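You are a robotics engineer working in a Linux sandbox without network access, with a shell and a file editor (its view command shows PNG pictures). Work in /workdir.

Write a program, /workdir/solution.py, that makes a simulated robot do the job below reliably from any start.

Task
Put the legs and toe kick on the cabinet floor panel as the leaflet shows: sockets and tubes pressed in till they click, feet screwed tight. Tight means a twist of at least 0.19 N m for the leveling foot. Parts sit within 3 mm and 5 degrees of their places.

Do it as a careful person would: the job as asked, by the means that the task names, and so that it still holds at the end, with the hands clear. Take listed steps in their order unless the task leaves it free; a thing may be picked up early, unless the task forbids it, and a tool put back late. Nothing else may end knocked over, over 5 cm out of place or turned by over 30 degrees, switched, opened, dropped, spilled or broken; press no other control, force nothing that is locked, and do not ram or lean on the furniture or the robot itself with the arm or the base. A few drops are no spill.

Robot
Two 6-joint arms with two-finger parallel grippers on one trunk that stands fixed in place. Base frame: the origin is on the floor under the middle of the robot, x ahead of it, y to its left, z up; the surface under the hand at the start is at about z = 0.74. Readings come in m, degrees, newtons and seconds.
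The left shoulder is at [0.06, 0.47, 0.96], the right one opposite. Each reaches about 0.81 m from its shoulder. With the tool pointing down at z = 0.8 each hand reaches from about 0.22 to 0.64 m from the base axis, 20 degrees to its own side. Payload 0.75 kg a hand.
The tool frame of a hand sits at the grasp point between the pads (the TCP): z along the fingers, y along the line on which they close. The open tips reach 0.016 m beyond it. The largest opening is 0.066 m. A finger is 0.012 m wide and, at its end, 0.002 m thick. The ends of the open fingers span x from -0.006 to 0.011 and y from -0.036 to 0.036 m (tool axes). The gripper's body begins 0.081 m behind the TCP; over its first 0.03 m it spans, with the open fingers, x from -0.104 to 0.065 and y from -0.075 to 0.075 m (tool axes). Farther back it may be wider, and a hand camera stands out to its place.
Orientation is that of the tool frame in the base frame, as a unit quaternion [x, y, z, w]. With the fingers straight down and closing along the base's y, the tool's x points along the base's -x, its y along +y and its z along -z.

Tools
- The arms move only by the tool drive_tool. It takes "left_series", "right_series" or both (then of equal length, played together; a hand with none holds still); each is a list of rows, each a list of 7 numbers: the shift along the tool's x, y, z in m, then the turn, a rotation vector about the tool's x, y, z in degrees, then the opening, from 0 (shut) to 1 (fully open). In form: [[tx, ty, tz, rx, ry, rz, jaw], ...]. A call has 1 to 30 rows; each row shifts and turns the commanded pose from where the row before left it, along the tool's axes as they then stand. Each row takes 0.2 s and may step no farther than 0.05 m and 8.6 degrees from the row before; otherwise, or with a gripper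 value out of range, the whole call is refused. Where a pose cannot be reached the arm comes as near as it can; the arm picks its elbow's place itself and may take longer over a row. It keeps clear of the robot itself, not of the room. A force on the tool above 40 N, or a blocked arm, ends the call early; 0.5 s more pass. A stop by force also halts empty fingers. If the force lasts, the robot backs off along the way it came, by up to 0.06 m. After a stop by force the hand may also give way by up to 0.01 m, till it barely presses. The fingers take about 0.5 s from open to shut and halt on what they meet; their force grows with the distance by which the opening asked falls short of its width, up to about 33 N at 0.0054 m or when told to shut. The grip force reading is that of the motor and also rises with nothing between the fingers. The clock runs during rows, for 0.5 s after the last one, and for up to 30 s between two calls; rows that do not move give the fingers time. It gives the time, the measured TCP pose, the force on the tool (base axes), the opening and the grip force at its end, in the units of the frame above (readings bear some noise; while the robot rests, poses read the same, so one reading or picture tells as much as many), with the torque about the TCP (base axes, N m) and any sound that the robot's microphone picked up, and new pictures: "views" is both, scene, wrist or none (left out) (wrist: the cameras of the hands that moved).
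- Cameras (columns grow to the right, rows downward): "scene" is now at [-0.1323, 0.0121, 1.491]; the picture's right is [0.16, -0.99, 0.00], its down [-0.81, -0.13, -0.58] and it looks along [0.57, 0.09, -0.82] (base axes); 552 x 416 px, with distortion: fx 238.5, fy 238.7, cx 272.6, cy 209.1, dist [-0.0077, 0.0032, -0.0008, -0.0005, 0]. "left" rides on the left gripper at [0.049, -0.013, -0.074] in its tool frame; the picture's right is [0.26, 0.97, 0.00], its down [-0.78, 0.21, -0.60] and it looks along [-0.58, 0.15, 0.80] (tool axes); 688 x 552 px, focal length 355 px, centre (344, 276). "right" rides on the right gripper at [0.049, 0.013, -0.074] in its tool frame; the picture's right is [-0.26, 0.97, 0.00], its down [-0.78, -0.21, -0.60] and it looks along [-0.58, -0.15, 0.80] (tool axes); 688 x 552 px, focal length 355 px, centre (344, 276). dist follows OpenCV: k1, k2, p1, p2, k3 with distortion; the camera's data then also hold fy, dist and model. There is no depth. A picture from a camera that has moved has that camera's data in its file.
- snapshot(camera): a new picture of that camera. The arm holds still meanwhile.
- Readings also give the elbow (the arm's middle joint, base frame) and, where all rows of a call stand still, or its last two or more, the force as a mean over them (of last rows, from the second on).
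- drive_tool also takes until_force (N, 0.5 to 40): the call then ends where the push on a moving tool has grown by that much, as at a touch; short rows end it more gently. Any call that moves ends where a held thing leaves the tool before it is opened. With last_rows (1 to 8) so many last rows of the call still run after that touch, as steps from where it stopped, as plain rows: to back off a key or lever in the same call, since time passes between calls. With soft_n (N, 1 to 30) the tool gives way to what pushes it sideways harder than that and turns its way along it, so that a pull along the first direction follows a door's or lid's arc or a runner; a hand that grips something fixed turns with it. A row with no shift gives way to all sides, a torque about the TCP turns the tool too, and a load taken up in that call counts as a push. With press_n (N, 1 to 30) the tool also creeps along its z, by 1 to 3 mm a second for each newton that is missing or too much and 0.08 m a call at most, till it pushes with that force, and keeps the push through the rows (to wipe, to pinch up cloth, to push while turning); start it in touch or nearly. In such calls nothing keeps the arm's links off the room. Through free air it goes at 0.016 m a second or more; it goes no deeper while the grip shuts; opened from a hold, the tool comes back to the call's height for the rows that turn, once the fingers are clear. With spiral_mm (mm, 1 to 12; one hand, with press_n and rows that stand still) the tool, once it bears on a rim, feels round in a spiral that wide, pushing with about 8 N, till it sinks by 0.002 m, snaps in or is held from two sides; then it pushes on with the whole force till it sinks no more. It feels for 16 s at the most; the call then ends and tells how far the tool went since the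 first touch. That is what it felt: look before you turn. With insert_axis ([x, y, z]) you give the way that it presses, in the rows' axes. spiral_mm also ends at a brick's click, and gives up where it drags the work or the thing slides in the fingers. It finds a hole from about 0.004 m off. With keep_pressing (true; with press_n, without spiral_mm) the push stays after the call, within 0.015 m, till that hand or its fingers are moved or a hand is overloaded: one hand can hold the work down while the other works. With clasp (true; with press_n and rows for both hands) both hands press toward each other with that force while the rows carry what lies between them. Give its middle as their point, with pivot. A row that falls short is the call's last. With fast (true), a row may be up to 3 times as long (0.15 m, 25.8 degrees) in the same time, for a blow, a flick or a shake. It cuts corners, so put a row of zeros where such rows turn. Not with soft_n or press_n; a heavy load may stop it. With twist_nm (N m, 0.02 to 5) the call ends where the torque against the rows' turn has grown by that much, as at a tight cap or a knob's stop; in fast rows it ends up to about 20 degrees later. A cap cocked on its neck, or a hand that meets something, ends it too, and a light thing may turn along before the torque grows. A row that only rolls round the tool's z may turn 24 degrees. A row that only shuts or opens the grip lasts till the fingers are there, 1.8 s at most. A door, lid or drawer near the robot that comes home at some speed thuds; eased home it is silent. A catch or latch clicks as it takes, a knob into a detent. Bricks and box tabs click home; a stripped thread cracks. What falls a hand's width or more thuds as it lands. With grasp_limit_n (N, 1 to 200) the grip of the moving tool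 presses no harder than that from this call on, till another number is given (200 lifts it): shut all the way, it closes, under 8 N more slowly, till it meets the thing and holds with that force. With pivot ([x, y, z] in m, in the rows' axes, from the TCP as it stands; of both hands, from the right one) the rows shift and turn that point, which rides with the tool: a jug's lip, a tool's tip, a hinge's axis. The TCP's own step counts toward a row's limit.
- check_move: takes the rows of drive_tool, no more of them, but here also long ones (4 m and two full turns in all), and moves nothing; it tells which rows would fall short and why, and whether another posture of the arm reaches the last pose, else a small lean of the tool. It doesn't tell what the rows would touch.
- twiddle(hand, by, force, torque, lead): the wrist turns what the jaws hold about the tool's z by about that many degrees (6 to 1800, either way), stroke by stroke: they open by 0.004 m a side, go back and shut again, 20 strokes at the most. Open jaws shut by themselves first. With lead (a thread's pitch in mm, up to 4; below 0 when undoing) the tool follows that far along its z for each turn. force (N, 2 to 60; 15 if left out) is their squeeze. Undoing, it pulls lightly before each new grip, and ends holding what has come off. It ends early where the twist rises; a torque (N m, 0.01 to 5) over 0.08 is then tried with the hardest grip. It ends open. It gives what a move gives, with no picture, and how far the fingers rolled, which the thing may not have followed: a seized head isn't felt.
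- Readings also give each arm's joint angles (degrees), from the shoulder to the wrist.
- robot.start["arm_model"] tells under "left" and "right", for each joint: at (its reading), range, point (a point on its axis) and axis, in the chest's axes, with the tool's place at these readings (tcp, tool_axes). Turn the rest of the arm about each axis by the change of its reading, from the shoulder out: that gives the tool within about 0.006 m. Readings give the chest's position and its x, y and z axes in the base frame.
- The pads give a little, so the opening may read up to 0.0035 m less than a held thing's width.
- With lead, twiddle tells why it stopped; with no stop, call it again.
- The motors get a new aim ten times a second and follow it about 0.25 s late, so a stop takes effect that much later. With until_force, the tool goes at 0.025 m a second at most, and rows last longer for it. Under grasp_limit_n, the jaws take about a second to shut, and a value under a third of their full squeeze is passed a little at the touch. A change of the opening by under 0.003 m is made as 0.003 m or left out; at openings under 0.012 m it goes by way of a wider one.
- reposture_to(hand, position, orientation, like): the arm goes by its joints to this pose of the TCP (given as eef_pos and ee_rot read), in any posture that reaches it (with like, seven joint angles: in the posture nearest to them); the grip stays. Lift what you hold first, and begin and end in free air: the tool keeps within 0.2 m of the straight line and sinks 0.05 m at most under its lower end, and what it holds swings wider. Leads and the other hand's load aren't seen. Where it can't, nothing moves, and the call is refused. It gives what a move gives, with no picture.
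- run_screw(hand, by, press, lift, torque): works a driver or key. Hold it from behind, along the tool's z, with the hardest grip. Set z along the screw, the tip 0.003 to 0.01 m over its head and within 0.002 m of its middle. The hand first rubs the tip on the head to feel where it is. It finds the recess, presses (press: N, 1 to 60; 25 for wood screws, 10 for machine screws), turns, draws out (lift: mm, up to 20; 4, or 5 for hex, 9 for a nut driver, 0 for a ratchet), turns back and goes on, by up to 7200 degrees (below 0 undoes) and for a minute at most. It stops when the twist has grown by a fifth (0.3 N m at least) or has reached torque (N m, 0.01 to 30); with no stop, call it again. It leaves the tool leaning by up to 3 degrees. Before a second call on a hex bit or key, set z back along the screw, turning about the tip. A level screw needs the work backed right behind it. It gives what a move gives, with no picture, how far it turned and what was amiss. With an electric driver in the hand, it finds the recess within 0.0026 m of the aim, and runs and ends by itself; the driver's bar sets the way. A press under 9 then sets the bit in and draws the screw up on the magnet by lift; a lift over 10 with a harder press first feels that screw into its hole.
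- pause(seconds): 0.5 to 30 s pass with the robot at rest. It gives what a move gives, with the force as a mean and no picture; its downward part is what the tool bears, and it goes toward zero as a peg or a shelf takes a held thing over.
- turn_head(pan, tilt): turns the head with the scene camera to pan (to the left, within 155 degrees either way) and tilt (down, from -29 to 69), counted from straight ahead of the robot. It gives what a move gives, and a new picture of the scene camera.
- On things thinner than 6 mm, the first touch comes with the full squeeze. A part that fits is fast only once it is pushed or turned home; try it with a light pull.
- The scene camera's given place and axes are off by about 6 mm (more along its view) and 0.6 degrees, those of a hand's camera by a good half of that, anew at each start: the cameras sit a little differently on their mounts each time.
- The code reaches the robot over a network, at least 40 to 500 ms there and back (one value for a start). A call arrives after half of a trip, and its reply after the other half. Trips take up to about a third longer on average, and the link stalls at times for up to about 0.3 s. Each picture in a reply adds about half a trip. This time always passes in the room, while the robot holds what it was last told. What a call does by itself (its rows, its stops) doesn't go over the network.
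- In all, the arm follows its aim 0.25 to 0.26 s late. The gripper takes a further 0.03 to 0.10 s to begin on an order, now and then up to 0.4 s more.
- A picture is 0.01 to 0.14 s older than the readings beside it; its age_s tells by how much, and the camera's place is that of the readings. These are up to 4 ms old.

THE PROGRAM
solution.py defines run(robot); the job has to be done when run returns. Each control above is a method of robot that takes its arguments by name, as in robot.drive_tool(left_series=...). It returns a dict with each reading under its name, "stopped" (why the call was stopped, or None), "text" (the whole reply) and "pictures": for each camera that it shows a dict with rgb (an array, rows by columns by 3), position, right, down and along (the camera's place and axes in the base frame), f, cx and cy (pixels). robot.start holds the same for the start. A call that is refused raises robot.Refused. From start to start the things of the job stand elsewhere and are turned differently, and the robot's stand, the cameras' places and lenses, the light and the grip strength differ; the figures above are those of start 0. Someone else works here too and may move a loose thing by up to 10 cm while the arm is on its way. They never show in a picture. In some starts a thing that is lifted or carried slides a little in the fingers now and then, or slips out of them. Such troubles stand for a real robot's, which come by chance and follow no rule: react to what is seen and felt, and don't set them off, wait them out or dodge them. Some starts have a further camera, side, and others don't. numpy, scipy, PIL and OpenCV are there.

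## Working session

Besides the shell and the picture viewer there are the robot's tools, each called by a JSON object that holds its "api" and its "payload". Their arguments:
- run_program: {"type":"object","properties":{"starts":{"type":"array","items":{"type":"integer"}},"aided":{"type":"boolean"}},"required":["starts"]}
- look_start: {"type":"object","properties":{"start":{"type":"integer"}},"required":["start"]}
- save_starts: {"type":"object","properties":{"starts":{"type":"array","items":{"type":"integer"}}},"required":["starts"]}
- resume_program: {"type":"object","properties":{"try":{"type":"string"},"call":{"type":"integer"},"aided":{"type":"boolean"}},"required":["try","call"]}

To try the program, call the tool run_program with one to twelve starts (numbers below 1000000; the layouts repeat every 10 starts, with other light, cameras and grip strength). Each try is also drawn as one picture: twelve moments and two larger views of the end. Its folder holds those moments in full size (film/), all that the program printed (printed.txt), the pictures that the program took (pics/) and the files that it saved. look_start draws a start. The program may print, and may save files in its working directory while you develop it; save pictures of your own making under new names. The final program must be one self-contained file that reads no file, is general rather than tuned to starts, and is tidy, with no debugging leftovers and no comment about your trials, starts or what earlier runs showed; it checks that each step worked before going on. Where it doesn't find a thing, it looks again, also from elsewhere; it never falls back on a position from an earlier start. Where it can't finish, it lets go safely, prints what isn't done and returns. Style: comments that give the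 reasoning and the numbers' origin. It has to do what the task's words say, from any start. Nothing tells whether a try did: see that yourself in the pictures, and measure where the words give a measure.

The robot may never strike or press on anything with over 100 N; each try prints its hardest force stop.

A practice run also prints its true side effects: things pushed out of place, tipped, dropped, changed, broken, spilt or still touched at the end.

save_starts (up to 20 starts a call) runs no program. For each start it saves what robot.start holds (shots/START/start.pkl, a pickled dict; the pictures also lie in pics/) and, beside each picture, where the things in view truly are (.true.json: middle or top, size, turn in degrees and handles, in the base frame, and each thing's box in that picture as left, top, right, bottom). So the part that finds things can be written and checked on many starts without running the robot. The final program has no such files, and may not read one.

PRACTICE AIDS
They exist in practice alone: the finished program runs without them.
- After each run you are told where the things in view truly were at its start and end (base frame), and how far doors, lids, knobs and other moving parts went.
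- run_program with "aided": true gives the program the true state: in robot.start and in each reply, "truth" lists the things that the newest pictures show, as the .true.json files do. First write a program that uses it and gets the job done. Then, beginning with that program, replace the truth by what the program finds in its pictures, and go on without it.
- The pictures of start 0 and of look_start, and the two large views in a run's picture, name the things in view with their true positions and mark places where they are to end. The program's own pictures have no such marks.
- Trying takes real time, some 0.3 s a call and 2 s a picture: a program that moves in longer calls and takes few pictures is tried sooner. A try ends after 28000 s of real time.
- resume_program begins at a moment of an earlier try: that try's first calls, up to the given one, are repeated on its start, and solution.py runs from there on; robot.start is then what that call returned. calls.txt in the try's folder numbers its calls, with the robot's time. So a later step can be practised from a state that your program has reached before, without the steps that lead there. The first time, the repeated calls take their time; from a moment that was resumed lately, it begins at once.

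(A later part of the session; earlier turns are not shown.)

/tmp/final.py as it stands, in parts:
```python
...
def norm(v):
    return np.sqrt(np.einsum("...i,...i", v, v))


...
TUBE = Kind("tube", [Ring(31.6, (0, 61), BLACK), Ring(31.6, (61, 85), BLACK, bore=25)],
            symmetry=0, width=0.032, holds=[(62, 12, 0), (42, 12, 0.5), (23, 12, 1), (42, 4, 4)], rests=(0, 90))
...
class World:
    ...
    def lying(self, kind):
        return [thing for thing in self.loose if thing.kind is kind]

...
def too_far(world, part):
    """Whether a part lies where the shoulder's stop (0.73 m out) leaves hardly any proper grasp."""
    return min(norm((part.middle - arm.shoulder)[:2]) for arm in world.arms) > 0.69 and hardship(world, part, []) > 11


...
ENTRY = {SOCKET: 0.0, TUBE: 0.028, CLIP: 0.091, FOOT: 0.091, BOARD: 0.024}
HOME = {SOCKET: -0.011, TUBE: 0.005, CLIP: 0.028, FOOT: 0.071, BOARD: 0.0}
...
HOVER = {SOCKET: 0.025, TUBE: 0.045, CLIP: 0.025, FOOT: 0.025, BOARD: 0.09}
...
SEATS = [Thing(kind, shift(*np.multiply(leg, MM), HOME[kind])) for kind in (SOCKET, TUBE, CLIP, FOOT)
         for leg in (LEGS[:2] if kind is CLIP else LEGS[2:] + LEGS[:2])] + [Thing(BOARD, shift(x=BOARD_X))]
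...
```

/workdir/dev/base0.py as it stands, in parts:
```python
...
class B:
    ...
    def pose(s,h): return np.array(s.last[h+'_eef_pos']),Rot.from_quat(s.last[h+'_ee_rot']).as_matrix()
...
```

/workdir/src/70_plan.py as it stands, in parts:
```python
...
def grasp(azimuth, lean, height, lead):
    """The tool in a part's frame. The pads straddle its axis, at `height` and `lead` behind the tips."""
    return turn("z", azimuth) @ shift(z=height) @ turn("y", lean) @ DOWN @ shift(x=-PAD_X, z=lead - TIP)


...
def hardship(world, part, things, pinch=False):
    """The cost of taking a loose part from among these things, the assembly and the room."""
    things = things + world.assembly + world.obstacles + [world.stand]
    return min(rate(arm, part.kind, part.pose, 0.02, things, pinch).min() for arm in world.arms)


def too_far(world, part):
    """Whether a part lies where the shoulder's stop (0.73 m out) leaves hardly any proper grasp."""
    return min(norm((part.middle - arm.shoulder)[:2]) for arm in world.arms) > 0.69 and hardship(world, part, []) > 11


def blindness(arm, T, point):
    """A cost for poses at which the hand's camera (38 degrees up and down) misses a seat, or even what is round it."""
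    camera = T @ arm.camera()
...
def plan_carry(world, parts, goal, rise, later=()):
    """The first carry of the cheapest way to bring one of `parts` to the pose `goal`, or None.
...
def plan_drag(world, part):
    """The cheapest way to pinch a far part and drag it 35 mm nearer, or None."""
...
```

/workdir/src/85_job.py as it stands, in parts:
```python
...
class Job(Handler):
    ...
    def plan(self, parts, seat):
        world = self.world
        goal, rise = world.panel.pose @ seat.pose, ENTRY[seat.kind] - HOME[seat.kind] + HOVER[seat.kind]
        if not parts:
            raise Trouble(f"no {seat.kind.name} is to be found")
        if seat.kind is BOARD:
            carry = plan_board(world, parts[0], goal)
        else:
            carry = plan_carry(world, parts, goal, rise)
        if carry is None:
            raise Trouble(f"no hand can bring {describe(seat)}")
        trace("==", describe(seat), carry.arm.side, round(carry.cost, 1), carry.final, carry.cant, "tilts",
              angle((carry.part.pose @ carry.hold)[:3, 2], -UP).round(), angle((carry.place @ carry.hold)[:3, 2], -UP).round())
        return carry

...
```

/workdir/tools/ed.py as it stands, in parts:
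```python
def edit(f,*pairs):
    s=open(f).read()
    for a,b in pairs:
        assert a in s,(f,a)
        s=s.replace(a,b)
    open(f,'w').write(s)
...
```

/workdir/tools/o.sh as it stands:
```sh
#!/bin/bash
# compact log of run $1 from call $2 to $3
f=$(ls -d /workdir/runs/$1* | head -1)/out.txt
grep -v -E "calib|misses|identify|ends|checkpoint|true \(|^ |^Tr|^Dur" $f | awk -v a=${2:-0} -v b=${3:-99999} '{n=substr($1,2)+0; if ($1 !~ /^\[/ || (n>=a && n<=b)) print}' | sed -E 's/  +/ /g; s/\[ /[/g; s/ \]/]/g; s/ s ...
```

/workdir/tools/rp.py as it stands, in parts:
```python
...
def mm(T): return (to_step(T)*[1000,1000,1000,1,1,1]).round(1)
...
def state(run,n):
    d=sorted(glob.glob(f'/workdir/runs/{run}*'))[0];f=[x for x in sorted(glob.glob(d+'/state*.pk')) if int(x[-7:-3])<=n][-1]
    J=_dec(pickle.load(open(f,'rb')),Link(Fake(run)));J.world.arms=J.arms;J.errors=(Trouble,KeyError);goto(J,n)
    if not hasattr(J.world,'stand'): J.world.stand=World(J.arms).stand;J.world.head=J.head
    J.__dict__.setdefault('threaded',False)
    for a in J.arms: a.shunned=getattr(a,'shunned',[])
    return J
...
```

```bash
cd /workdir && cat tools/ed.py && cat > /tmp/e.py <<'E'
exec(open('/workdir/tools/ed.py').read())
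edit('src/70_plan.py',('''    """Whether a part lies where the shoulder's stop (0.73 m out) leaves hardly any proper grasp."""
    return min(norm((part.middle - arm.shoulder)[:2]) for arm in world.arms) > 0.69 and hardship(world, part, []) > 11
''','''    """Whether a part lies where the shoulder's stop (0.73 m out) leaves hardly any proper grasp.

    A tube that lies across the arm's way out is hard to take well before that."""
    distance = min(norm((part.middle - arm.shoulder)[:2]) for arm in world.arms)
    return distance > 0.64 and hardship(world, part, []) > (11 if distance > 0.69 else 18)
'''))
edit('src/85_job.py',('''            carry = plan_carry(world, parts, goal, rise)
        if carry is None:''','''            # Failing that, a part may be easier to take once it lies nearer.
            carry = plan_carry(world, parts, goal, rise) or next(filter(None, (plan_drag(world, part) for part in parts)), None)
        if carry is None:'''))
E
python3 /tmp/e.py; cat tools/dev.sh; cat /tmp/r.sh; cat tools/ks.sh; cat src/80_hand.py
```

```text
def edit(f,*pairs):
    s=open(f).read()
    for a,b in pairs:
        assert a in s,(f,a)
        s=s.replace(a,b)
    open(f,'w').write(s)
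def between(f,a,b,new):
    s=open(f).read();i=s.index(a);j=s.index(b,i) if b else len(s)
    open(f,'w').write(s[:i]+new+s[j:])
#!/bin/bash
# full program with the dev wrapper; optional: RUN CALL to resume (a fresh start runs in full), and seats to stop at
cd /workdir; cat src/[0-9]*.py dev/truth.py > solution.py
if [ -n "$2" ]; then cat >> solution.py <<EOF
_fresh=run
def run(robot):
    if robot.start['time']<1: return _fresh(robot)
    J=resumed(robot,'$1',$2);J.errors=(Trouble,robot.Refused);stop_at(${3:-15});J.work();J.leave()
EOF
elif [ -n "$1" ]; then echo "SEATS=SEATS[:$1]" >> solution.py; fi
cat dev/wrap.py dev/faults.py dev/relay.py >> solution.py; python3 -m py_compile solution.py
for s in "$@"; do python3 tools/kin.py $s $((s+1)) v 2>&1 | grep -E "make way board|== the board|^[0-9]" | sed -E 's/ [0-9]+:dim-[a-z]+[0-9]+@[a-z_<]*examine//g' | cut -c1-150; done
#!/bin/bash
cat "$@" | sed -E 's/ [0-9]+:dim-[a-z]+[0-9]+@[a-z_<]*examine//g' | awk 'NF>5 || $2!="OK"' | cut -c1-240; cat "$@" | wc -l


# ---------------------------------------------------------------------------
# Taking, carrying and letting go
# ---------------------------------------------------------------------------

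PADS = np.array([PAD_X, 0, 0.005])      # where the pads bear, in the tool's frame
FULL_GRIP = 200                         # lifts the limit on the squeeze


def fit_part(view, part, others, frame, sigma, scales):
    """Like fit. A clip is tried at several turns, since its ring would fit at any."""
    spins = span(24, 8) if part.kind is CLIP else np.zeros(1)
    fits = []
    for spin in part.pose @ turn("z", spins) @ inv(part.pose):
        seen = fit([view], [part.moved(spin)], others, frame, sigma, scales)
        fits.append(replace(seen, move=seen.move @ spin))
    return max(fits, key=lambda result: result.merit)


class Handler(Rig):
    def seize(self, carry):
        """Look at a part once more from close by, and shut the fingers on it."""
        world, arm, part, kind = self.world, carry.arm, carry.part, carry.part.kind
        hold = tipped(carry.cant) @ carry.hold
        arm.opening = OPEN if carry.cant else access((part.pose @ hold)[None], kind.width, world.things(part))[1][0]
        self.travel(arm, arm.joints(part.pose @ hold @ shift(z=-BACK_OFF)))
        frame, sigma, moves = shift(*part.middle), [0.004, 0.004, 0.002, 0.3, 0.3, 4], steps(0.008, 0.001, span(24 * (kind is CLIP), 4))
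        if kind is BOARD:
            # Seen from above, little tells how far along it the hand is.
            part.pose = self.sight_board(part, part.pose, [0.005, 0.005, 0.001, 0.3, 0.3, 1], steps(0.012, 0.002))
            frame, sigma, moves = part.pose, [0.003, 0.001, 0.001, 0.3, 0.3, 1], grid(span(0.006, 0.001), *[[0]] * 4, span(1, 1))
        view = arm.look()
        seen = search([view], [part], world.known(part), frame, sigma, moves, blur=2)
        trace("take", kind.name, view, part, seen)
        if seen.share > 0.45:
            part.pose = seen.move @ part.pose
        elif kind is not BOARD:
            world.loose.remove(part)
            raise Trouble(f"the {kind.name} is not where it was")
        if kind is TUBE and check_ends(view, part, world.known(part)):
            raise Trouble("the tube lies the other way round")
        T = part.pose @ hold
        stopped = arm.slide(T @ shift(z=-0.012), exact=True) or arm.settle(T, 0.0015, 2)
        # At the end of its reach the arm may fall a little short.
        check(norm((arm.here - T)[:3, 3]) > 0.005 and stopped)
        trace("at grasp", mm(inv(T) @ arm.here), arm.force)
        arm.grip(0, grasp_limit_n=FULL_GRIP)
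        trace("gripped", arm.gap, arm.force)
        # The pads centre the part and lay its axis in their plane, and the board's length too.
        pose = inv(arm.here) @ part.pose @ tipped(carry.cant)
        righting = from_step([0, 0, 0, *np.degrees(np.cross(pose[:3, 2], pose[:3, 2] * [1, 0, 1]))])
        pose = shift(*PADS) @ righting @ shift(*-PADS) @ pose
        if kind is BOARD:
            pose = pose @ turn("z", wrap(heading(pose[1]), 180))
        pose[1, 3] = 0
        arm.load = replace(part, pose=pose)
        world.loose.remove(part)
        if not arm.holds:
            raise Trouble(f"the fingers missed the {kind.name}")

    def take(self, carry):
        world, arm, kind = self.world, carry.arm, carry.part.kind
        self.seize(carry)
        # Straight up for as long as it is on a leg or close to something.
        for _ in range(5):
            stopped = arm.slide(shift(z=0.025) @ arm.here, 0.02, rest=0)
            points = apply(arm.held.pose, kind.outline)
            if stopped or min(clearance(points, 0, world.known()), points[:, 2].min() - TABLE_Z) > 0.01:
                break
        check(stopped != "out of reach" and stopped)
        self.inspect(arm)

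    def sight_board(self, board, frame, sigma, moves):
        """The board's pose as the head sees it against the panel; a hand that is over it sees it only edge on."""
        world, view = self.world, self.head_view()
        others = [thing for thing in world.loose if thing is not board] + [thing for arm in self.arms for thing in bulk(arm)]
        seen = fit([view], world.assembly, others + [board], world.panel.pose, [0.003, 0.003, 0.001, 0.1, 0.1, 0.5], (3, 2, 1.2))
        trace("head", "", view, world.assembly, seen, world.panel.pose)
        view.pose = inv(seen.move) @ view.pose
        seen = search([view], [board], world.assembly + others, frame, sigma, moves, blur=1.2)
        trace("held", "board", view, board, seen, frame)
        if seen.share < 0.6:
            raise Trouble("the board is not where it was")
        return seen.move @ board.pose

    def inspect(self, arm):
        """Look how the load sits in the fingers. It may have slid between the pads, or turned about them."""
        if not arm.holds:
            raise Trouble(f"the {arm.load.kind.name} has slipped")
        view, part, tool, others = arm.look(), arm.held, arm.here, self.world.known()
        if part.kind is BOARD:
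            frame = part.pose @ shift(*apply(inv(arm.load.pose), PADS[None])[0])
            slides = grid([0], span(0.02, 0.002), span(0.036, 0.002), span(24, 1), [0], [0])
            pose = self.sight_board(part, frame, [0.001, 0.01, 0.015, 5, 0.5, 0.5], slides)
            arm.load = replace(part, pose=inv(tool) @ pose)
            return view
        frame = part.pose @ shift(z=apply(inv(arm.load.pose), PADS[None])[0, 2])
        frame = frame @ turn("z", heading(tool[:3, 1] @ frame[:3, :3]) - 90)
        # A wide search for edges may be led astray by what lies behind the part.
        fits = [fit_part(view, part, others, frame, [0.002, 0.0007, 0.003, 0.5, 2, 2], scales)
                for scales in ((10, 5, 2.5, 1.5), (3, 2, 1.5))]
        slides = grid(span(0.018, 0.0015), [0], span(0.018, 0.0015), [0], span(6, 3), [0])
        for lean in span(90, 15) if max(result.share for result in fits) < 0.7 else []:
            tipping = frame @ turn("y", lean) @ inv(frame)
            wider = search([view], [part.moved(tipping)], others, tipping @ frame, [0.008, 0.0007, 0.008, 0.5, 6, 4], slides, 5)
            fits.append(replace(wider, move=wider.move @ tipping))
        seen = max(fits, key=lambda result: result.merit)
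        trace("held", part.kind.name, view, part, seen, frame)
        if seen.share < 0.45:
            raise Trouble(f"the {part.kind.name} can't be made out in the fingers")
        arm.load = part.moved(inv(tool) @ seen.move)
        return view

    def bring(self, arm, place, height):
        """Carry the load to this height over a place, and return the view from there."""
        for _ in range(3):
            before, T = arm.load.pose, place @ inv(arm.load.pose)
            if (table_room(T, arm.gap) < -0.004 or hand_room(T, arm.gap, self.world.things()) < -0.003
                    or arm.slack(arm.joints(T)) < -2):
                raise Trouble(f"the {arm.load.kind.name} has slid too far in the fingers")
            self.travel(arm, arm.joints(shift(z=height) @ T))
            view = self.inspect(arm)
            if norm(apply(arm.load.pose, arm.load.kind.corners) - apply(before, arm.load.kind.corners)).max() < 0.007:
                return view
        raise Trouble(f"the {arm.load.kind.name} keeps sliding in the fingers")

    def let_go(self, arm, width):
        """Open as far as there is room round something this wide, and back off."""
        arm.load = None
        arm.grip(access(arm.here[None], width, self.world.things())[1][0])
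        check(arm.back_off())
        arm.confirm_aim()

    def set_down(self, arm, place):
        self.bring(arm, place, 0.03)
        T = place @ inv(arm.load.pose)
        check(arm.slide(shift(z=0.008) @ T, exact=True) or arm.slide(shift(z=-0.002) @ T, 0.005, exact=True))
        if arm.held.pose[2, 3] > place[2, 3] + 0.002:
            arm.push(-3 * UP)
        trace("down", mm(inv(place) @ arm.held.pose), arm.force)
        self.leave_at(arm, place)

    def relocate(self, carry):
        """Bring a loose part to another place on the table."""
        arm, way = carry.arm, carry.place @ inv(carry.part.pose)
        if carry.dragged:
            self.seize(carry)
            place = way @ carry.part.pose       # the part has been seen more closely since the plan
            check(arm.slide(shift(z=0.001) @ place @ inv(arm.load.pose), 0.008))
            trace("dragged", mm(inv(place) @ arm.held.pose), arm.force, arm.gap)
            self.leave_at(arm, place)
        else:
            self.take(carry)
            self.set_down(arm, carry.place)

    def leave_at(self, arm, place):
        part = replace(arm.load, pose=place)
        try:
            self.let_go(arm, part.kind.width)
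        finally:
            self.world.loose.append(part)

    def clear_off(self, arm):
        """Get a hand out from among the things, and rid of what it holds."""
        if not arm.holds:
            arm.load = None
            arm.grip(arm.gap + 0.012)
        for _ in range(6):
            if self.world.room(arm, arm.q[None])[0] > 0.012 and arm.here[2, 3] > TABLE_Z + 0.07:
                break
            inward = 0.012 * unit((arm.shoulder - arm.here[:3, 3]) * [1, 1, 0])
            ways = [shift(z=0.025) @ arm.here, shift(*inward[:2], 0.025) @ arm.here, arm.here @ shift(z=-0.025)]
            for T in ways if arm.load else ways[::-1]:
                if arm.slide(T, 0.02) != "out of reach":
                    break
        try:
            if arm.load:
                self.set_down(arm, resting_place(self.world, arm))
        except Trouble:
            if arm.holds:
                self.abandon(arm)
            raise
        arm.opening = OPEN

    def abandon(self, arm):
        """Let a load that can't be stood up properly down on the nearest free place, or else on what is under it."""
        world, points = self.world, apply(arm.held.pose, arm.load.kind.outline)
        base = np.array([*arm.held.middle[:2], points[:, 2].min()])
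        for spot in sorted([np.array([*base[:2], TABLE_Z]), *free_spots(world, world.things())], key=lambda spot: norm(spot - base)):
            q, landed = arm.joints(shift(*(spot - base)[:2]) @ arm.here), points + spot - base + 0.006 * UP
            if (covers(world.top, landed).all() and clearance(landed, 0, world.things()) > 0.005
                    and arm.slack(q) > 0 and world.path(arm, q)):
                self.travel(arm, q)
                break
        T = arm.here
        while arm.slack(arm.joints(T)) > -3 and world.room(arm, arm.joints(T[None]))[0] > 0.001:
            T = shift(z=-0.002) @ T
        arm.slide(T)
        self.let_go(arm, arm.load.kind.width)
```

```bash
cd /workdir && tools/o.sh 032_start109 0 9999 | grep -n -E -B6 -A3 "TROUBLE" | cut -c1-200 | head -70
```

```text
95-[152 315s] held board 0.85 n 63 [0. -0.8 -0.6 -0. 0.2 -0.1]
96-[156 326s] head 0.93 n 233 [0.1 -0.5 -0. 0. -0. -0.1]
97-[156 326s] held board 0.63 n 44 [-0. -1.9 0.6 -0.5 0. -0.]
98-[159 332s] down [-2.4 1. 2.4 -0.1 0.3 -0.5] [-1.9 -0.5 5.]
99-[161 336s] == drag tube left 8.9 8.0 [-41. 67. 45. 36. 31. -62.] [-10.6 -0.9 80.4 -164.4 -7.2 -68.1]
100-[164 344s] take tube 0.93 n 158 [1.2 -0.7 -0.2 0. 0.1 -0.2]
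101:[164 344s] TROUBLE the tube lies the other way round
102-[169 354s] panel [(222, 0.94), (97, 0.64)]
103-[169 354s] board 45 0.85 True
104-[169 354s] board -16 0.25 True
--
187-[290 575s] held tube 0.96 n 167 [0.9 -0.4 -0. -0.4 -0.7 -0.1]
188-[292 579s] down [-0.2 -2.5 -0. -0.5 -0.1 -0.3] [-3.9 7.1 3.8]
189-[294 582s] == the tube at the front left left 7.2 True 0.0 tilts 30.0 60.0
190-[296 586s] take tube 0.96 n 195 [1. -2.6 0.2 0.3 -0.3 0.4]
191-[298 590s] at grasp [-0.7 -0.7 -0.7 -0.1 -0.2 -0.2] [0.9 -1. 2.5]
192-[299 591s] gripped 0.0301 [-0.1 0.8 5.]
193:[300 593s] TROUBLE the tube has slipped
194-[305 603s] panel [(250, 0.92), (60, 0.53)]
195-[305 603s] board 45 0.85 True
196-[305 603s] board -15 0.27 True
--
620-[925 1560s] held board 0.73 n 40 [-0.6 0.6 0. 0. -0. 0.1]
621-[926 1560s] take board 0.76 n 224 [-3.2 -0.8 0. -0.5 1.8 0.2]
622-[929 1566s] at grasp [-0.1 -0.9 -0.3 0.2 -0.1 -0.2] [6.1 4.5 -2.5]
623-[930 1567s] gripped 0.0157 [5.5 5.1 0.]
624-[933 1568s] head 0.83 n 322 [-0.4 0.1 -0.1 0. -0. 0.]
625-[933 1568s] held board 0.51 n 33 [0. -0. -0.7 -0.2 -0.1 -0.]
626:[933 1568s] TROUBLE the board is not where it was
627-[937 1580s] head 0.84 n 321 [-0.4 0.1 -0. 0. -0. 0.]
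628-[937 1580s] held board 0.90 n 63 [-0.1 -0.7 -2.2 -0.1 0.2 0.]
629-[939 1585s] down [-0.2 0.1 -1.1 -0.2 0.1 -0.] [0.7 -1. -1.3]
```

```bash
cd /workdir && cat > /tmp/a.py <<'E'
exec(open('/workdir/tools/rp.py').read())
J=state('032_start108',371);w=J.world
for a in w.arms: a.shunned=[]
t=w.lying(TUBE)[0]
print('too_far',too_far(w,t),hardship(w,t,[]),hardship(w,t,[],True))
d=plan_drag(w,t);print('drag',d and (d.cost,d.arm.side,mm(d.place)))
t.pose=d.place
print('too_far',too_far(w,t),hardship(w,t,[]),hardship(w,t,[],True))
seat=SEATS[J.done];goal=w.panel.pose@seat.pose
c=plan_carry(w,[t],goal,ENTRY[TUBE]-HOME[TUBE]+HOVER[TUBE]);print('carry',c and c.cost)
E
tools/dev.sh; python3 /tmp/a.py; (timeout 500 python3 tools/kin.py 400 412 > /tmp/k1.txt 2>&1 &  timeout 500 python3 tools/kin.py 100 112 > /tmp/k2.txt 2>&1; wait); tools/ks.sh /tmp/k1.txt /tmp/k2.txt
```

```text
too_far True inf 5.386422037660096
drag (np.float64(6.712385844394088), 'left', array([569.4,  71.2, 753.2, -33.9,  85.2,  34. ]))
too_far False 11.766997061996577 2.469136427121758
carry 27.827657800589787
24
```

```bash
cd /workdir && rm -rf /tmp/src_033 && cp -r src /tmp/src_033 && cat dev/relay.py && df -h /workdir | tail -1
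```

```text
# the right arm has to hang the board: the left one first puts it as far right as it can
RIGHT=(108,118,128);_NOLEFT=[0];_rate=rate;_bp=board_places;_pb=plan_board
def rate(arm,kind,*a,**k): return _rate(arm,kind,*a,**k)+(np.inf if _NOLEFT[0] and kind is BOARD and arm.side=='left' else 0)
def plan_board(world,board,goal=None):
    global board_places
    if _START in RIGHT and goal is not None and not _NOLEFT[0]:
        flip=180*(board.pose[0,0]<0)
        board_places=lambda *a:[(level(world.panel.pose@shift(.175+x),TABLE_Z)@shift(y=y-world.panel.pose[1,3])@turn('z',flip),200*y+30) for x in(0,.01) for y in span(.12,.02)]
        c=_pb(world,board);board_places=_bp;_NOLEFT[0]=1;return c
    c=_pb(world,board,goal)
    if c is None and _NOLEFT[0]: _NOLEFT[0]=0;globals()['RIGHT']=();return _pb(world,board,goal)
    return c
/dev/vda        252G  9.9G   72G  13% /
```

{"api": "run_program", "payload": {"starts": [108,110,111,112,113,114,115,116,117,118,119], "aided": true}}

```text
start 108: the program ran to its end; ended at 2140 s after 1345 calls; force stops 0; side effects: none; picture: runs/033_start108/film.png
truly, at the start (base frame, m): cabinet floor panel middle [0.356, 0.166, 0.749], turned -92.0 degrees; toe kick clip middle [0.516, 0.488, 0.757], turned 120.0 degrees; toe kick clip middle [0.254, 0.49, 0.757], turned 86.0 degrees; toe kick board middle [0.54, 0.154, 0.789], turned -89.0 degrees; leg socket middle [0.312, 0.412, 0.759], turned -110.0 degrees; leg tube middle [0.576, -0.173, 0.755], turned -143.0 degrees; leveling foot middle [0.459, -0.167, 0.757], turned -66.0 degrees; leg socket middle [0.359, 0.526, 0.759], turned 109.0 degrees; leg tube middle [0.449, -0.072, 0.755], turned -107.0 degrees; leveling foot middle [0.285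, -0.135, 0.757], turned 11.0 degrees; leg socket middle [0.407, 0.412, 0.759], turned 111.0 degrees; leg tube middle [0.664, 0.066, 0.755], turned 133.0 degrees; leveling foot middle [0.3, -0.298, 0.757], turned -117.0 degrees; leg socket middle [0.487, 0.572, 0.759], turned 107.0 degrees; leg tube middle [0.515, -0.268, 0.755], turned 96.0 degrees; leveling foot middle [0.51, -0.34, 0.757], turned 158.0 degrees
truly, at the end (base frame, m): cabinet floor panel middle [0.35, 0.168, 0.749], turned -91.0 degrees; toe kick clip middle [0.281, 0.312, 0.803], turned -142.0 degrees; toe kick board middle [0.243, 0.172, 0.807], turned -91.0 degrees; leg socket middle [0.286, 0.305, 0.766], turned -91.0 degrees; leg tube middle [0.281, 0.035, 0.806], turned -91.0 degrees; leveling foot middle [0.429, 0.032, 0.845], turned -76.0 degrees; leg socket middle [0.281, 0.035, 0.766], turned -1.0 degrees; leg tube middle [0.429, 0.032, 0.806], turned -166.0 degrees; leveling foot middle [0.434, 0.302, 0.845], turned 55.0 degrees; leg socket middle [0.434, 0.302, 0.767], turned 89.0 degrees; leg tube middle [0.286, 0.305, 0.806], turned -91.0 degrees; leveling foot middle [0.286, 0.305, 0.845], turned -88.0 degrees; leg socket middle [0.429, 0.032, 0.767], turned 89.0 degrees; leg tube middle [0.434, 0.302, 0.806], turned -32.0 degrees; leveling foot middle [0.281, 0.035, 0.845], turned -158.0 degrees
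The legs and the toe kick are on.

start 110: the program ran to its end; ended at 1904 s after 1039 calls; force stops 0; side effects: none; picture: runs/033_start110/film.png
truly, at the start (base frame, m): cabinet floor panel middle [0.362, 0.261, 0.749], turned -87.0 degrees; toe kick clip middle [0.559, 0.536, 0.757], turned 7.0 degrees; toe kick clip middle [0.522, 0.626, 0.757], turned 150.0 degrees; toe kick board middle [0.54, 0.238, 0.789], turned -92.0 degrees; leg socket middle [0.41, 0.617, 0.759], turned 141.0 degrees; leg tube middle [0.46, -0.125, 0.755], turned 24.0 degrees; leveling foot middle [0.285, -0.077, 0.757], turned -24.0 degrees; leg socket middle [0.478, 0.515, 0.759], turned -111.0 degrees; leg tube middle [0.378, -0.062, 0.755], turned 160.0 degrees; leveling foot middle [0.295, -0.193, 0.757], turned -67.0 degrees; leg socket middle [0.294, 0.515, 0.759], turned -70.0 degrees; leg tube middle [0.618, 0.068, 0.755], turned -102.0 degrees; leveling foot middle [0.67, 0.21, 0.757], turned 82.0 degrees; leg socket middle [0.299, 0.673, 0.759], turned -129.0 degrees; leg tube middle [0.628, -0.092, 0.755], turned 179.0 degrees; leveling foot middle [0.283, 0.008, 0.757], turned -122.0 degrees
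truly, at the end (base frame, m): cabinet floor panel middle [0.356, 0.265, 0.749], turned -88.0 degrees; toe kick clip middle [0.288, 0.127, 0.803], turned -88.0 degrees; toe kick board middle [0.249, 0.26, 0.807], turned -88.0 degrees; leg socket middle [0.432, 0.403, 0.766], turned 92.0 degrees; leg tube middle [0.432, 0.403, 0.806], turned -103.0 degrees; leveling foot middle [0.432, 0.403, 0.845], turned 40.0 degrees; leg tube middle [0.443, 0.134, 0.806], turned 123.0 degrees; leveling foot middle [0.295, 0.128, 0.845], turned -139.0 degrees; leg tube middle [0.295, 0.128, 0.806], turned -42.0 degrees; leveling foot middle [0.284, 0.397, 0.845], turned -126.0 degrees; leg socket middle [0.443, 0.134, 0.766], turned 92.0 degrees; leg tube middle [0.284, 0.397, 0.806], turned -126.0 degrees; leveling foot middle [0.443, 0.134, 0.845], turned -105.0 degrees
While fitting the socket at the rear right: the fingers missed the socket
The legs and the toe kick are on.

start 111: the program ran to its end; ended at 2358 s after 1411 calls; force stops 0; side effects: none; picture: runs/033_start111/film.png
truly, at the start (base frame, m): cabinet floor panel middle [0.425, 0.2, 0.749], turned -90.0 degrees; toe kick clip middle [0.309, 0.465, 0.757], turned -108.0 degrees; toe kick clip middle [0.41, 0.454, 0.757], turned -57.0 degrees; toe kick board middle [0.642, 0.173, 0.789], turned -100.0 degrees; leg socket middle [0.445, 0.597, 0.759], turned 78.0 degrees; leg tube middle [0.324, -0.242, 0.755], turned -22.0 degrees; leveling foot middle [0.537, -0.167, 0.757], turned -157.0 degrees; leg socket middle [0.296, 0.552, 0.759], turned -86.0 degrees; leg tube middle [0.335, -0.078, 0.755], turned 76.0 degrees; leveling foot middle [0.407, -0.239, 0.757], turned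 152.0 degrees; leg socket middle [0.56, 0.485, 0.759], turned 61.0 degrees; leg tube middle [0.425, -0.141, 0.755], turned -96.0 degrees; leveling foot middle [0.533, -0.077, 0.757], turned 31.0 degrees; leg socket middle [0.325, 0.688, 0.759], turned 153.0 degrees; leg tube middle [0.57, -0.279, 0.755], turned -113.0 degrees; leveling foot middle [0.639, -0.138, 0.757], turned -89.0 degrees
truly, at the end (base frame, m): cabinet floor panel middle [0.421, 0.201, 0.749], turned -90.0 degrees; toe kick board middle [0.313, 0.201, 0.807], turned -91.0 degrees; leg tube middle [0.356, 0.337, 0.806], turned -150.0 degrees; leveling foot middle [0.502, 0.066, 0.845], turned 158.0 degrees; leg tube middle [0.504, 0.336, 0.806], turned 164.0 degrees; leveling foot middle [0.504, 0.336, 0.845], turned -164.0 degrees; leg socket middle [0.502, 0.066, 0.766], turned 0.0 degrees; leg tube middle [0.354, 0.067, 0.806], turned -165.0 degrees; leveling foot middle [0.354, 0.067, 0.845], turned 41.0 degrees; leg socket middle [0.504, 0.336, 0.766], turned 90.0 degrees; leg tube middle [0.502, 0.066, 0.806], turned 119.0 degrees; leveling foot middle [0.356, 0.337, 0.845], turned 24.0 degrees
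The legs and the toe kick are on.

start 112: the program ran to its end; ended at 2362 s after 1349 calls; force stops 0; side effects: none; picture: runs/033_start112/film.png
truly, at the start (base frame, m): cabinet floor panel middle [0.416, 0.133, 0.749], turned -92.0 degrees; toe kick clip middle [0.385, 0.479, 0.757], turned -2.0 degrees; toe kick clip middle [0.434, 0.601, 0.757], turned -79.0 degrees; toe kick board middle [0.613, 0.223, 0.789], turned -84.0 degrees; leg socket middle [0.322, 0.388, 0.759], turned -13.0 degrees; leg tube middle [0.675, -0.247, 0.755], turned -21.0 degrees; leveling foot middle [0.412, -0.125, 0.757], turned -76.0 degrees; leg socket middle [0.299, 0.483, 0.759], turned 61.0 degrees; leg tube middle [0.599, -0.349, 0.755], turned -107.0 degrees; leveling foot middle [0.634, -0.142, 0.757], turned 113.0 degrees; leg socket middle [0.477, 0.469, 0.759], turned 83.0 degrees; leg tube middle [0.636, -0.047, 0.755], turned -104.0 degrees; leveling foot middle [0.545, -0.162, 0.757], turned -128.0 degrees; leg socket middle [0.561, 0.485, 0.759], turned 168.0 degrees; leg tube middle [0.467, -0.268, 0.755], turned 58.0 degrees; leveling foot middle [0.311, -0.202, 0.757], turned -27.0 degrees
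truly, at the end (base frame, m): cabinet floor panel middle [0.411, 0.134, 0.749], turned -93.0 degrees; toe kick board middle [0.304, 0.14, 0.807], turned -93.0 degrees; leg tube middle [0.338, 0.003, 0.806], turned 101.0 degrees; leveling foot middle [0.499, 0.265, 0.845], turned -4.0 degrees; leg tube middle [0.486, -0.004, 0.806], turned 177.0 degrees; leveling foot middle [0.351, 0.272, 0.845], turned 155.0 degrees; leg socket middle [0.499, 0.265, 0.766], turned 87.0 degrees; leg tube middle [0.351, 0.272, 0.806], turned 179.0 degrees; leveling foot middle [0.486, -0.004, 0.845], turned -131.0 degrees; leg socket middle [0.486, -0.004, 0.766], turned 177.0 degrees; leg tube middle [0.499, 0.265, 0.806], turned -138.0 degrees; leveling foot middle [0.338, 0.003, 0.845], turned -30.0 degrees
The legs and the toe kick are on.

start 113: the program ran to its end; ended at 1737 s after 1063 calls; force stops 0; side effects: none; picture: runs/033_start113/film.png
truly, at the start (base frame, m): cabinet floor panel middle [0.406, 0.228, 0.749], turned -91.0 degrees; toe kick clip middle [0.587, 0.629, 0.757], turned -155.0 degrees; toe kick clip middle [0.587, 0.463, 0.757], turned -3.0 degrees; toe kick board middle [0.636, 0.148, 0.789], turned -98.0 degrees; leg socket middle [0.333, 0.523, 0.759], turned -90.0 degrees; leg tube middle [0.387, -0.009, 0.755], turned 85.0 degrees; leveling foot middle [0.534, -0.025, 0.757], turned 161.0 degrees; leg socket middle [0.293, 0.652, 0.759], turned -78.0 degrees; leg tube middle [0.312, -0.285, 0.755], turned 59.0 degrees; leveling foot middle [0.352, -0.11, 0.757], turned -99.0 degrees; leg socket middle [0.429, 0.504, 0.759], turned -153.0 degrees; leg tube middle [0.466, -0.126, 0.755], turned -178.0 degrees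; leveling foot middle [0.623, -0.119, 0.757], turned -153.0 degrees; leg socket middle [0.42, 0.593, 0.759], turned -107.0 degrees; leg tube middle [0.445, -0.251, 0.755], turned 69.0 degrees; leveling foot middle [0.614, -0.238, 0.757], turned 110.0 degrees
truly, at the end (base frame, m): cabinet floor panel middle [0.402, 0.23, 0.749], turned -92.0 degrees; toe kick board middle [0.295, 0.234, 0.807], turned -92.0 degrees; leg tube middle [0.341, 0.367, 0.806], turned -137.0 degrees; leveling foot middle [0.332, 0.097, 0.845], turned 173.0 degrees; leg tube middle [0.48, 0.092, 0.806], turned 149.0 degrees; leveling foot middle [0.48, 0.092, 0.845], turned -85.0 degrees; leg socket middle [0.489, 0.362, 0.766], turned 178.0 degrees; leg tube middle [0.332, 0.097, 0.806], turned 134.0 degrees; leveling foot middle [0.341, 0.367, 0.845], turned -31.0 degrees; leg socket middle [0.48, 0.092, 0.766], turned 178.0 degrees; leg tube middle [0.489, 0.362, 0.806], turned -151.0 degrees; leveling foot middle [0.489, 0.362, 0.845], turned -162.0 degrees
While fitting the socket at the front right: the fingers missed the socket
The legs and the toe kick are on.

start 114: the program ran to its end; ended at 2017 s after 1044 calls; force stops 0; side effects: none; picture: runs/033_start114/film.png
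truly, at the start (base frame, m): cabinet floor panel middle [0.419, 0.224, 0.749], turned -91.0 degrees; toe kick clip middle [0.584, 0.487, 0.757], turned 70.0 degrees; toe kick clip middle [0.476, 0.654, 0.757], turned -71.0 degrees; toe kick board middle [0.659, 0.174, 0.789], turned 88.0 degrees; leg socket middle [0.294, 0.499, 0.759], turned 173.0 degrees; leg tube middle [0.317, -0.077, 0.755], turned 1.0 degrees; leveling foot middle [0.438, -0.028, 0.757], turned 90.0 degrees; leg socket middle [0.385, 0.468, 0.759], turned 170.0 degrees; leg tube middle [0.567, -0.157, 0.755], turned 52.0 degrees; leveling foot middle [0.375, -0.191, 0.757], turned -173.0 degrees; leg socket middle [0.492, 0.5, 0.759], turned 173.0 degrees; leg tube middle [0.398, -0.106, 0.755], turned 71.0 degrees; leveling foot middle [0.574, -0.244, 0.757], turned -3.0 degrees; leg socket middle [0.367, 0.686, 0.759], turned 164.0 degrees; leg tube middle [0.391, -0.293, 0.755], turned -84.0 degrees; leveling foot middle [0.673, -0.181, 0.757], turned 78.0 degrees
truly, at the end (base frame, m): cabinet floor panel middle [0.415, 0.225, 0.749], turned -91.0 degrees; toe kick clip middle [0.338, 0.092, 0.803], turned -90.0 degrees; toe kick board middle [0.306, 0.226, 0.807], turned -91.0 degrees; leg tube middle [0.5, 0.358, 0.806], turned 164.0 degrees; leveling foot middle [0.494, 0.089, 0.845], turned 88.0 degrees; leg socket middle [0.5, 0.358, 0.766], turned 179.0 degrees; leg tube middle [0.352, 0.362, 0.806], turned -136.0 degrees; leveling foot middle [0.5, 0.358, 0.845], turned -128.0 degrees; leg socket middle [0.494, 0.089, 0.766], turned 89.0 degrees; leg tube middle [0.494, 0.089, 0.806], turned 119.0 degrees; leveling foot middle [0.346, 0.092, 0.845], turned 10.0 degrees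; leg socket middle [0.346, 0.092, 0.766], turned 89.0 degrees; leg tube middle [0.346, 0.092, 0.806], turned -35.0 degrees; leveling foot middle [0.352, 0.362, 0.845], turned -163.0 degrees
The legs and the toe kick are on.

start 115: the program ran to its end; ended at 2182 s after 1286 calls; force stops 0; side effects: none; picture: runs/033_start115/film.png
truly, at the start (base frame, m): cabinet floor panel middle [0.425, 0.1, 0.749], turned -90.0 degrees; toe kick clip middle [0.679, 0.095, 0.757], turned 115.0 degrees; toe kick clip middle [0.505, 0.495, 0.757], turned -78.0 degrees; toe kick board middle [0.601, 0.1, 0.789], turned -90.0 degrees; leg socket middle [0.406, 0.459, 0.759], turned -68.0 degrees; leg tube middle [0.462, -0.247, 0.755], turned -152.0 degrees; leveling foot middle [0.553, -0.201, 0.757], turned -149.0 degrees; leg socket middle [0.328, 0.37, 0.759], turned -160.0 degrees; leg tube middle [0.351, -0.124, 0.755], turned 80.0 degrees; leveling foot middle [0.656, -0.146, 0.757], turned -42.0 degrees; leg socket middle [0.393, 0.608, 0.759], turned 96.0 degrees; leg tube middle [0.355, -0.179, 0.755], turned -111.0 degrees; leveling foot middle [0.331, -0.25, 0.757], turned -71.0 degrees; leg socket middle [0.538, 0.415, 0.759], turned 1.0 degrees; leg tube middle [0.351, -0.337, 0.755], turned 103.0 degrees; leveling foot middle [0.513, -0.375, 0.757], turned 39.0 degrees
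truly, at the end (base frame, m): cabinet floor panel middle [0.421, 0.099, 0.749], turned -90.0 degrees; toe kick clip middle [0.346, -0.035, 0.803], turned -91.0 degrees; toe kick board middle [0.312, 0.102, 0.807], turned -90.0 degrees; leg socket middle [0.504, 0.233, 0.766], turned -90.0 degrees; leg tube middle [0.501, -0.037, 0.806], turned 180.0 degrees; leveling foot middle [0.501, -0.037, 0.845], turned -135.0 degrees; leg tube middle [0.353, -0.035, 0.806], turned -30.0 degrees; leveling foot middle [0.356, 0.235, 0.845], turned -9.0 degrees; leg tube middle [0.356, 0.235, 0.806], turned 106.0 degrees; leveling foot middle [0.353, -0.035, 0.845], turned -73.0 degrees; leg socket middle [0.501, -0.037, 0.766], turned -90.0 degrees; leg tube middle [0.504, 0.233, 0.806], turned -166.0 degrees; leveling foot middle [0.504, 0.233, 0.845], turned 37.0 degrees
While fitting the socket at the front right: stopped in row 23 (left hand): the held thing left the tool; the commanded pose is now the measured one
The legs and the toe kick are on.

start 116: the program ran to its end; ended at 2665 s after 1497 calls; force stops 0; side effects: none; picture: runs/033_start116/film.png
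truly, at the start (base frame, m): cabinet floor panel middle [0.421, 0.152, 0.749], turned -90.0 degrees; toe kick clip middle [0.557, 0.438, 0.757], turned -74.0 degrees; toe kick clip middle [0.505, 0.579, 0.757], turned 149.0 degrees; toe kick board middle [0.651, 0.099, 0.789], turned 105.0 degrees; leg socket middle [0.333, 0.639, 0.759], turned -50.0 degrees; leg tube middle [0.531, -0.299, 0.755], turned -68.0 degrees; leveling foot middle [0.519, -0.093, 0.757], turned 87.0 degrees; leg socket middle [0.314, 0.436, 0.759], turned -130.0 degrees; leg tube middle [0.38, -0.198, 0.755], turned 87.0 degrees; leveling foot middle [0.405, -0.103, 0.757], turned 130.0 degrees; leg socket middle [0.443, 0.417, 0.759], turned -60.0 degrees; leg tube middle [0.333, -0.282, 0.755], turned 124.0 degrees; leveling foot middle [0.579, -0.177, 0.757], turned 161.0 degrees; leg socket middle [0.413, 0.536, 0.759], turned -50.0 degrees; leg tube middle [0.409, -0.282, 0.755], turned -41.0 degrees; leveling foot middle [0.48, -0.218, 0.757], turned -121.0 degrees
truly, at the end (base frame, m): cabinet floor panel middle [0.416, 0.156, 0.749], turned -90.0 degrees; toe kick board middle [0.308, 0.156, 0.807], turned -89.0 degrees; leg socket middle [0.497, 0.291, 0.766], turned -90.0 degrees; leg tube middle [0.497, 0.291, 0.806], turned 151.0 degrees; leveling foot middle [0.349, 0.29, 0.845], turned 133.0 degrees; leg socket middle [0.349, 0.29, 0.766], turned -180.0 degrees; leg tube middle [0.498, 0.022, 0.806], turned -120.0 degrees; leveling foot middle [0.497, 0.291, 0.845], turned 115.0 degrees; leg socket middle [0.499, 0.022, 0.767], turned -180.0 degrees; leveling foot middle [0.498, 0.022, 0.846], turned -154.0 degrees; leg tube middle [0.349, 0.29, 0.806], turned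 151.0 degrees; leveling foot middle [0.351, 0.02, 0.845], turned -91.0 degrees
The legs and the toe kick are on.

start 117: the program ran to its end; ended at 2417 s after 1327 calls; force stops 0; side effects: none; picture: runs/033_start117/film.png
truly, at the start (base frame, m): cabinet floor panel middle [0.425, 0.2, 0.749], turned -90.0 degrees; toe kick clip middle [0.61, 0.52, 0.757], turned 58.0 degrees; toe kick clip middle [0.516, 0.547, 0.757], turned 170.0 degrees; toe kick board middle [0.691, 0.175, 0.789], turned -88.0 degrees; leg socket middle [0.329, 0.517, 0.759], turned -111.0 degrees; leg tube middle [0.389, -0.041, 0.755], turned 137.0 degrees; leveling foot middle [0.5, -0.036, 0.757], turned 89.0 degrees; leg socket middle [0.419, 0.536, 0.759], turned 160.0 degrees; leg tube middle [0.521, -0.127, 0.755], turned 158.0 degrees; leveling foot middle [0.366, -0.238, 0.757], turned -143.0 degrees; leg socket middle [0.658, 0.601, 0.759], turned 92.0 degrees; leg tube middle [0.62, 0.054, 0.755], turned -120.0 degrees; leveling foot middle [0.493, -0.291, 0.757], turned -84.0 degrees; leg socket middle [0.455, 0.656, 0.759], turned 33.0 degrees; leg tube middle [0.334, -0.148, 0.755], turned 131.0 degrees; leveling foot middle [0.669, -0.175, 0.757], turned 119.0 degrees
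truly, at the end (base frame, m): cabinet floor panel middle [0.421, 0.202, 0.749], turned -90.0 degrees; toe kick board middle [0.312, 0.202, 0.807], turned -90.0 degrees; leg tube middle [0.355, 0.067, 0.806], turned -45.0 degrees; leveling foot middle [0.503, 0.067, 0.845], turned 59.0 degrees; leg tube middle [0.355, 0.337, 0.806], turned -154.0 degrees; leveling foot middle [0.355, 0.067, 0.845], turned -172.0 degrees; leg socket middle [0.503, 0.067, 0.766], turned 0.0 degrees; leg tube middle [0.503, 0.067, 0.806], turned -74.0 degrees; leveling foot middle [0.503, 0.337, 0.845], turned -38.0 degrees; leg socket middle [0.503, 0.337, 0.766], turned 90.0 degrees; leg tube middle [0.503, 0.337, 0.806], turned -148.0 degrees; leveling foot middle [0.355, 0.337, 0.845], turned -89.0 degrees
While fitting the socket at the rear left: the fingers missed the socket
The legs and the toe kick are on.

start 118: the program ran to its end; ended at 2081 s after 1181 calls; force stops 0; side effects: none; picture: runs/033_start118/film.png
truly, at the start (base frame, m): cabinet floor panel middle [0.356, 0.166, 0.749], turned -92.0 degrees; toe kick clip middle [0.516, 0.488, 0.757], turned 120.0 degrees; toe kick clip middle [0.254, 0.49, 0.757], turned 86.0 degrees; toe kick board middle [0.54, 0.154, 0.789], turned -89.0 degrees; leg socket middle [0.312, 0.412, 0.759], turned -110.0 degrees; leg tube middle [0.576, -0.173, 0.755], turned -143.0 degrees; leveling foot middle [0.459, -0.167, 0.757], turned -66.0 degrees; leg socket middle [0.359, 0.526, 0.759], turned 109.0 degrees; leg tube middle [0.449, -0.072, 0.755], turned -107.0 degrees; leveling foot middle [0.285, -0.135, 0.757], turned 11.0 degrees; leg socket middle [0.407, 0.412, 0.759], turned 111.0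 degrees; leg tube middle [0.664, 0.066, 0.755], turned 133.0 degrees; leveling foot middle [0.3, -0.298, 0.757], turned -117.0 degrees; leg socket middle [0.487, 0.572, 0.759], turned 107.0 degrees; leg tube middle [0.515, -0.268, 0.755], turned 96.0 degrees; leveling foot middle [0.51, -0.34, 0.757], turned 158.0 degrees
truly, at the end (base frame, m): cabinet floor panel middle [0.352, 0.166, 0.749], turned -92.0 degrees; toe kick clip middle [0.284, 0.304, 0.803], turned -92.0 degrees; toe kick board middle [0.244, 0.17, 0.807], turned -92.0 degrees; leg socket middle [0.292, 0.304, 0.766], turned -92.0 degrees; leg tube middle [0.281, 0.034, 0.806], turned -92.0 degrees; leveling foot middle [0.429, 0.028, 0.845], turned -69.0 degrees; leg tube middle [0.429, 0.028, 0.806], turned -168.0 degrees; leveling foot middle [0.44, 0.298, 0.845], turned 53.0 degrees; leg socket middle [0.44, 0.298, 0.766], turned 88.0 degrees; leg tube middle [0.292, 0.304, 0.806], turned -111.0 degrees; leveling foot middle [0.292, 0.304, 0.845], turned -52.0 degrees; leg socket middle [0.429, 0.028, 0.766], turned -2.0 degrees; leg tube middle [0.44, 0.298, 0.806], turned 148.0 degrees; leveling foot middle [0.281, 0.034, 0.845], turned -144.0 degrees
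While fitting the socket at the rear right: the socket is not where it was
While fitting the tube at the rear left: the tube lies the other way round
The legs and the toe kick are on.

start 119: the program ran to its end; ended at 1470 s after 962 calls; force stops 0; side effects: none; picture: runs/033_start119/film.png
truly, at the start (base frame, m): cabinet floor panel middle [0.357, 0.359, 0.749], turned -89.0 degrees; toe kick clip middle [0.568, 0.667, 0.757], turned 0.0 degrees; toe kick clip middle [0.373, 0.682, 0.757], turned -22.0 degrees; toe kick board middle [0.53, 0.251, 0.789], turned -90.0 degrees; leg socket middle [0.469, 0.697, 0.759], turned -83.0 degrees; leg tube middle [0.324, 0.039, 0.755], turned 46.0 degrees; leveling foot middle [0.445, -0.067, 0.757], turned 15.0 degrees; leg socket middle [0.257, 0.727, 0.759], turned -57.0 degrees; leg tube middle [0.669, 0.045, 0.755], turned 80.0 degrees; leveling foot middle [0.627, 0.126, 0.757], turned 165.0 degrees; leg socket middle [0.433, 0.799, 0.759], turned 70.0 degrees; leg tube middle [0.576, -0.033, 0.755], turned -91.0 degrees; leveling foot middle [0.644, 0.329, 0.757], turned -57.0 degrees; leg socket middle [0.483, 0.615, 0.759], turned 85.0 degrees; leg tube middle [0.43, 0.107, 0.755], turned -101.0 degrees; leveling foot middle [0.56, -0.136, 0.757], turned 1.0 degrees
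truly, at the end (base frame, m): cabinet floor panel middle [0.351, 0.36, 0.749], turned -89.0 degrees; toe kick board middle [0.243, 0.359, 0.807], turned -89.0 degrees; leg socket middle [0.432, 0.496, 0.766], turned -89.0 degrees; leg tube middle [0.432, 0.496, 0.806], turned 164.0 degrees; leveling foot middle [0.286, 0.224, 0.845], turned 180.0 degrees; leg tube middle [0.284, 0.494, 0.806], turned -45.0 degrees; leveling foot middle [0.434, 0.226, 0.845], turned 131.0 degrees; leg socket middle [0.434, 0.226, 0.766], turned 1.0 degrees; leg tube middle [0.286, 0.224, 0.806], turned -134.0 degrees; leveling foot middle [0.432, 0.496, 0.845], turned -42.0 degrees; leg tube middle [0.434, 0.226, 0.806], turned 152.0 degrees; leveling foot middle [0.284, 0.494, 0.845], turned 92.0 degrees
While fitting the tube at the rear right: the tube lies the other way round
The legs and the toe kick are on.
```

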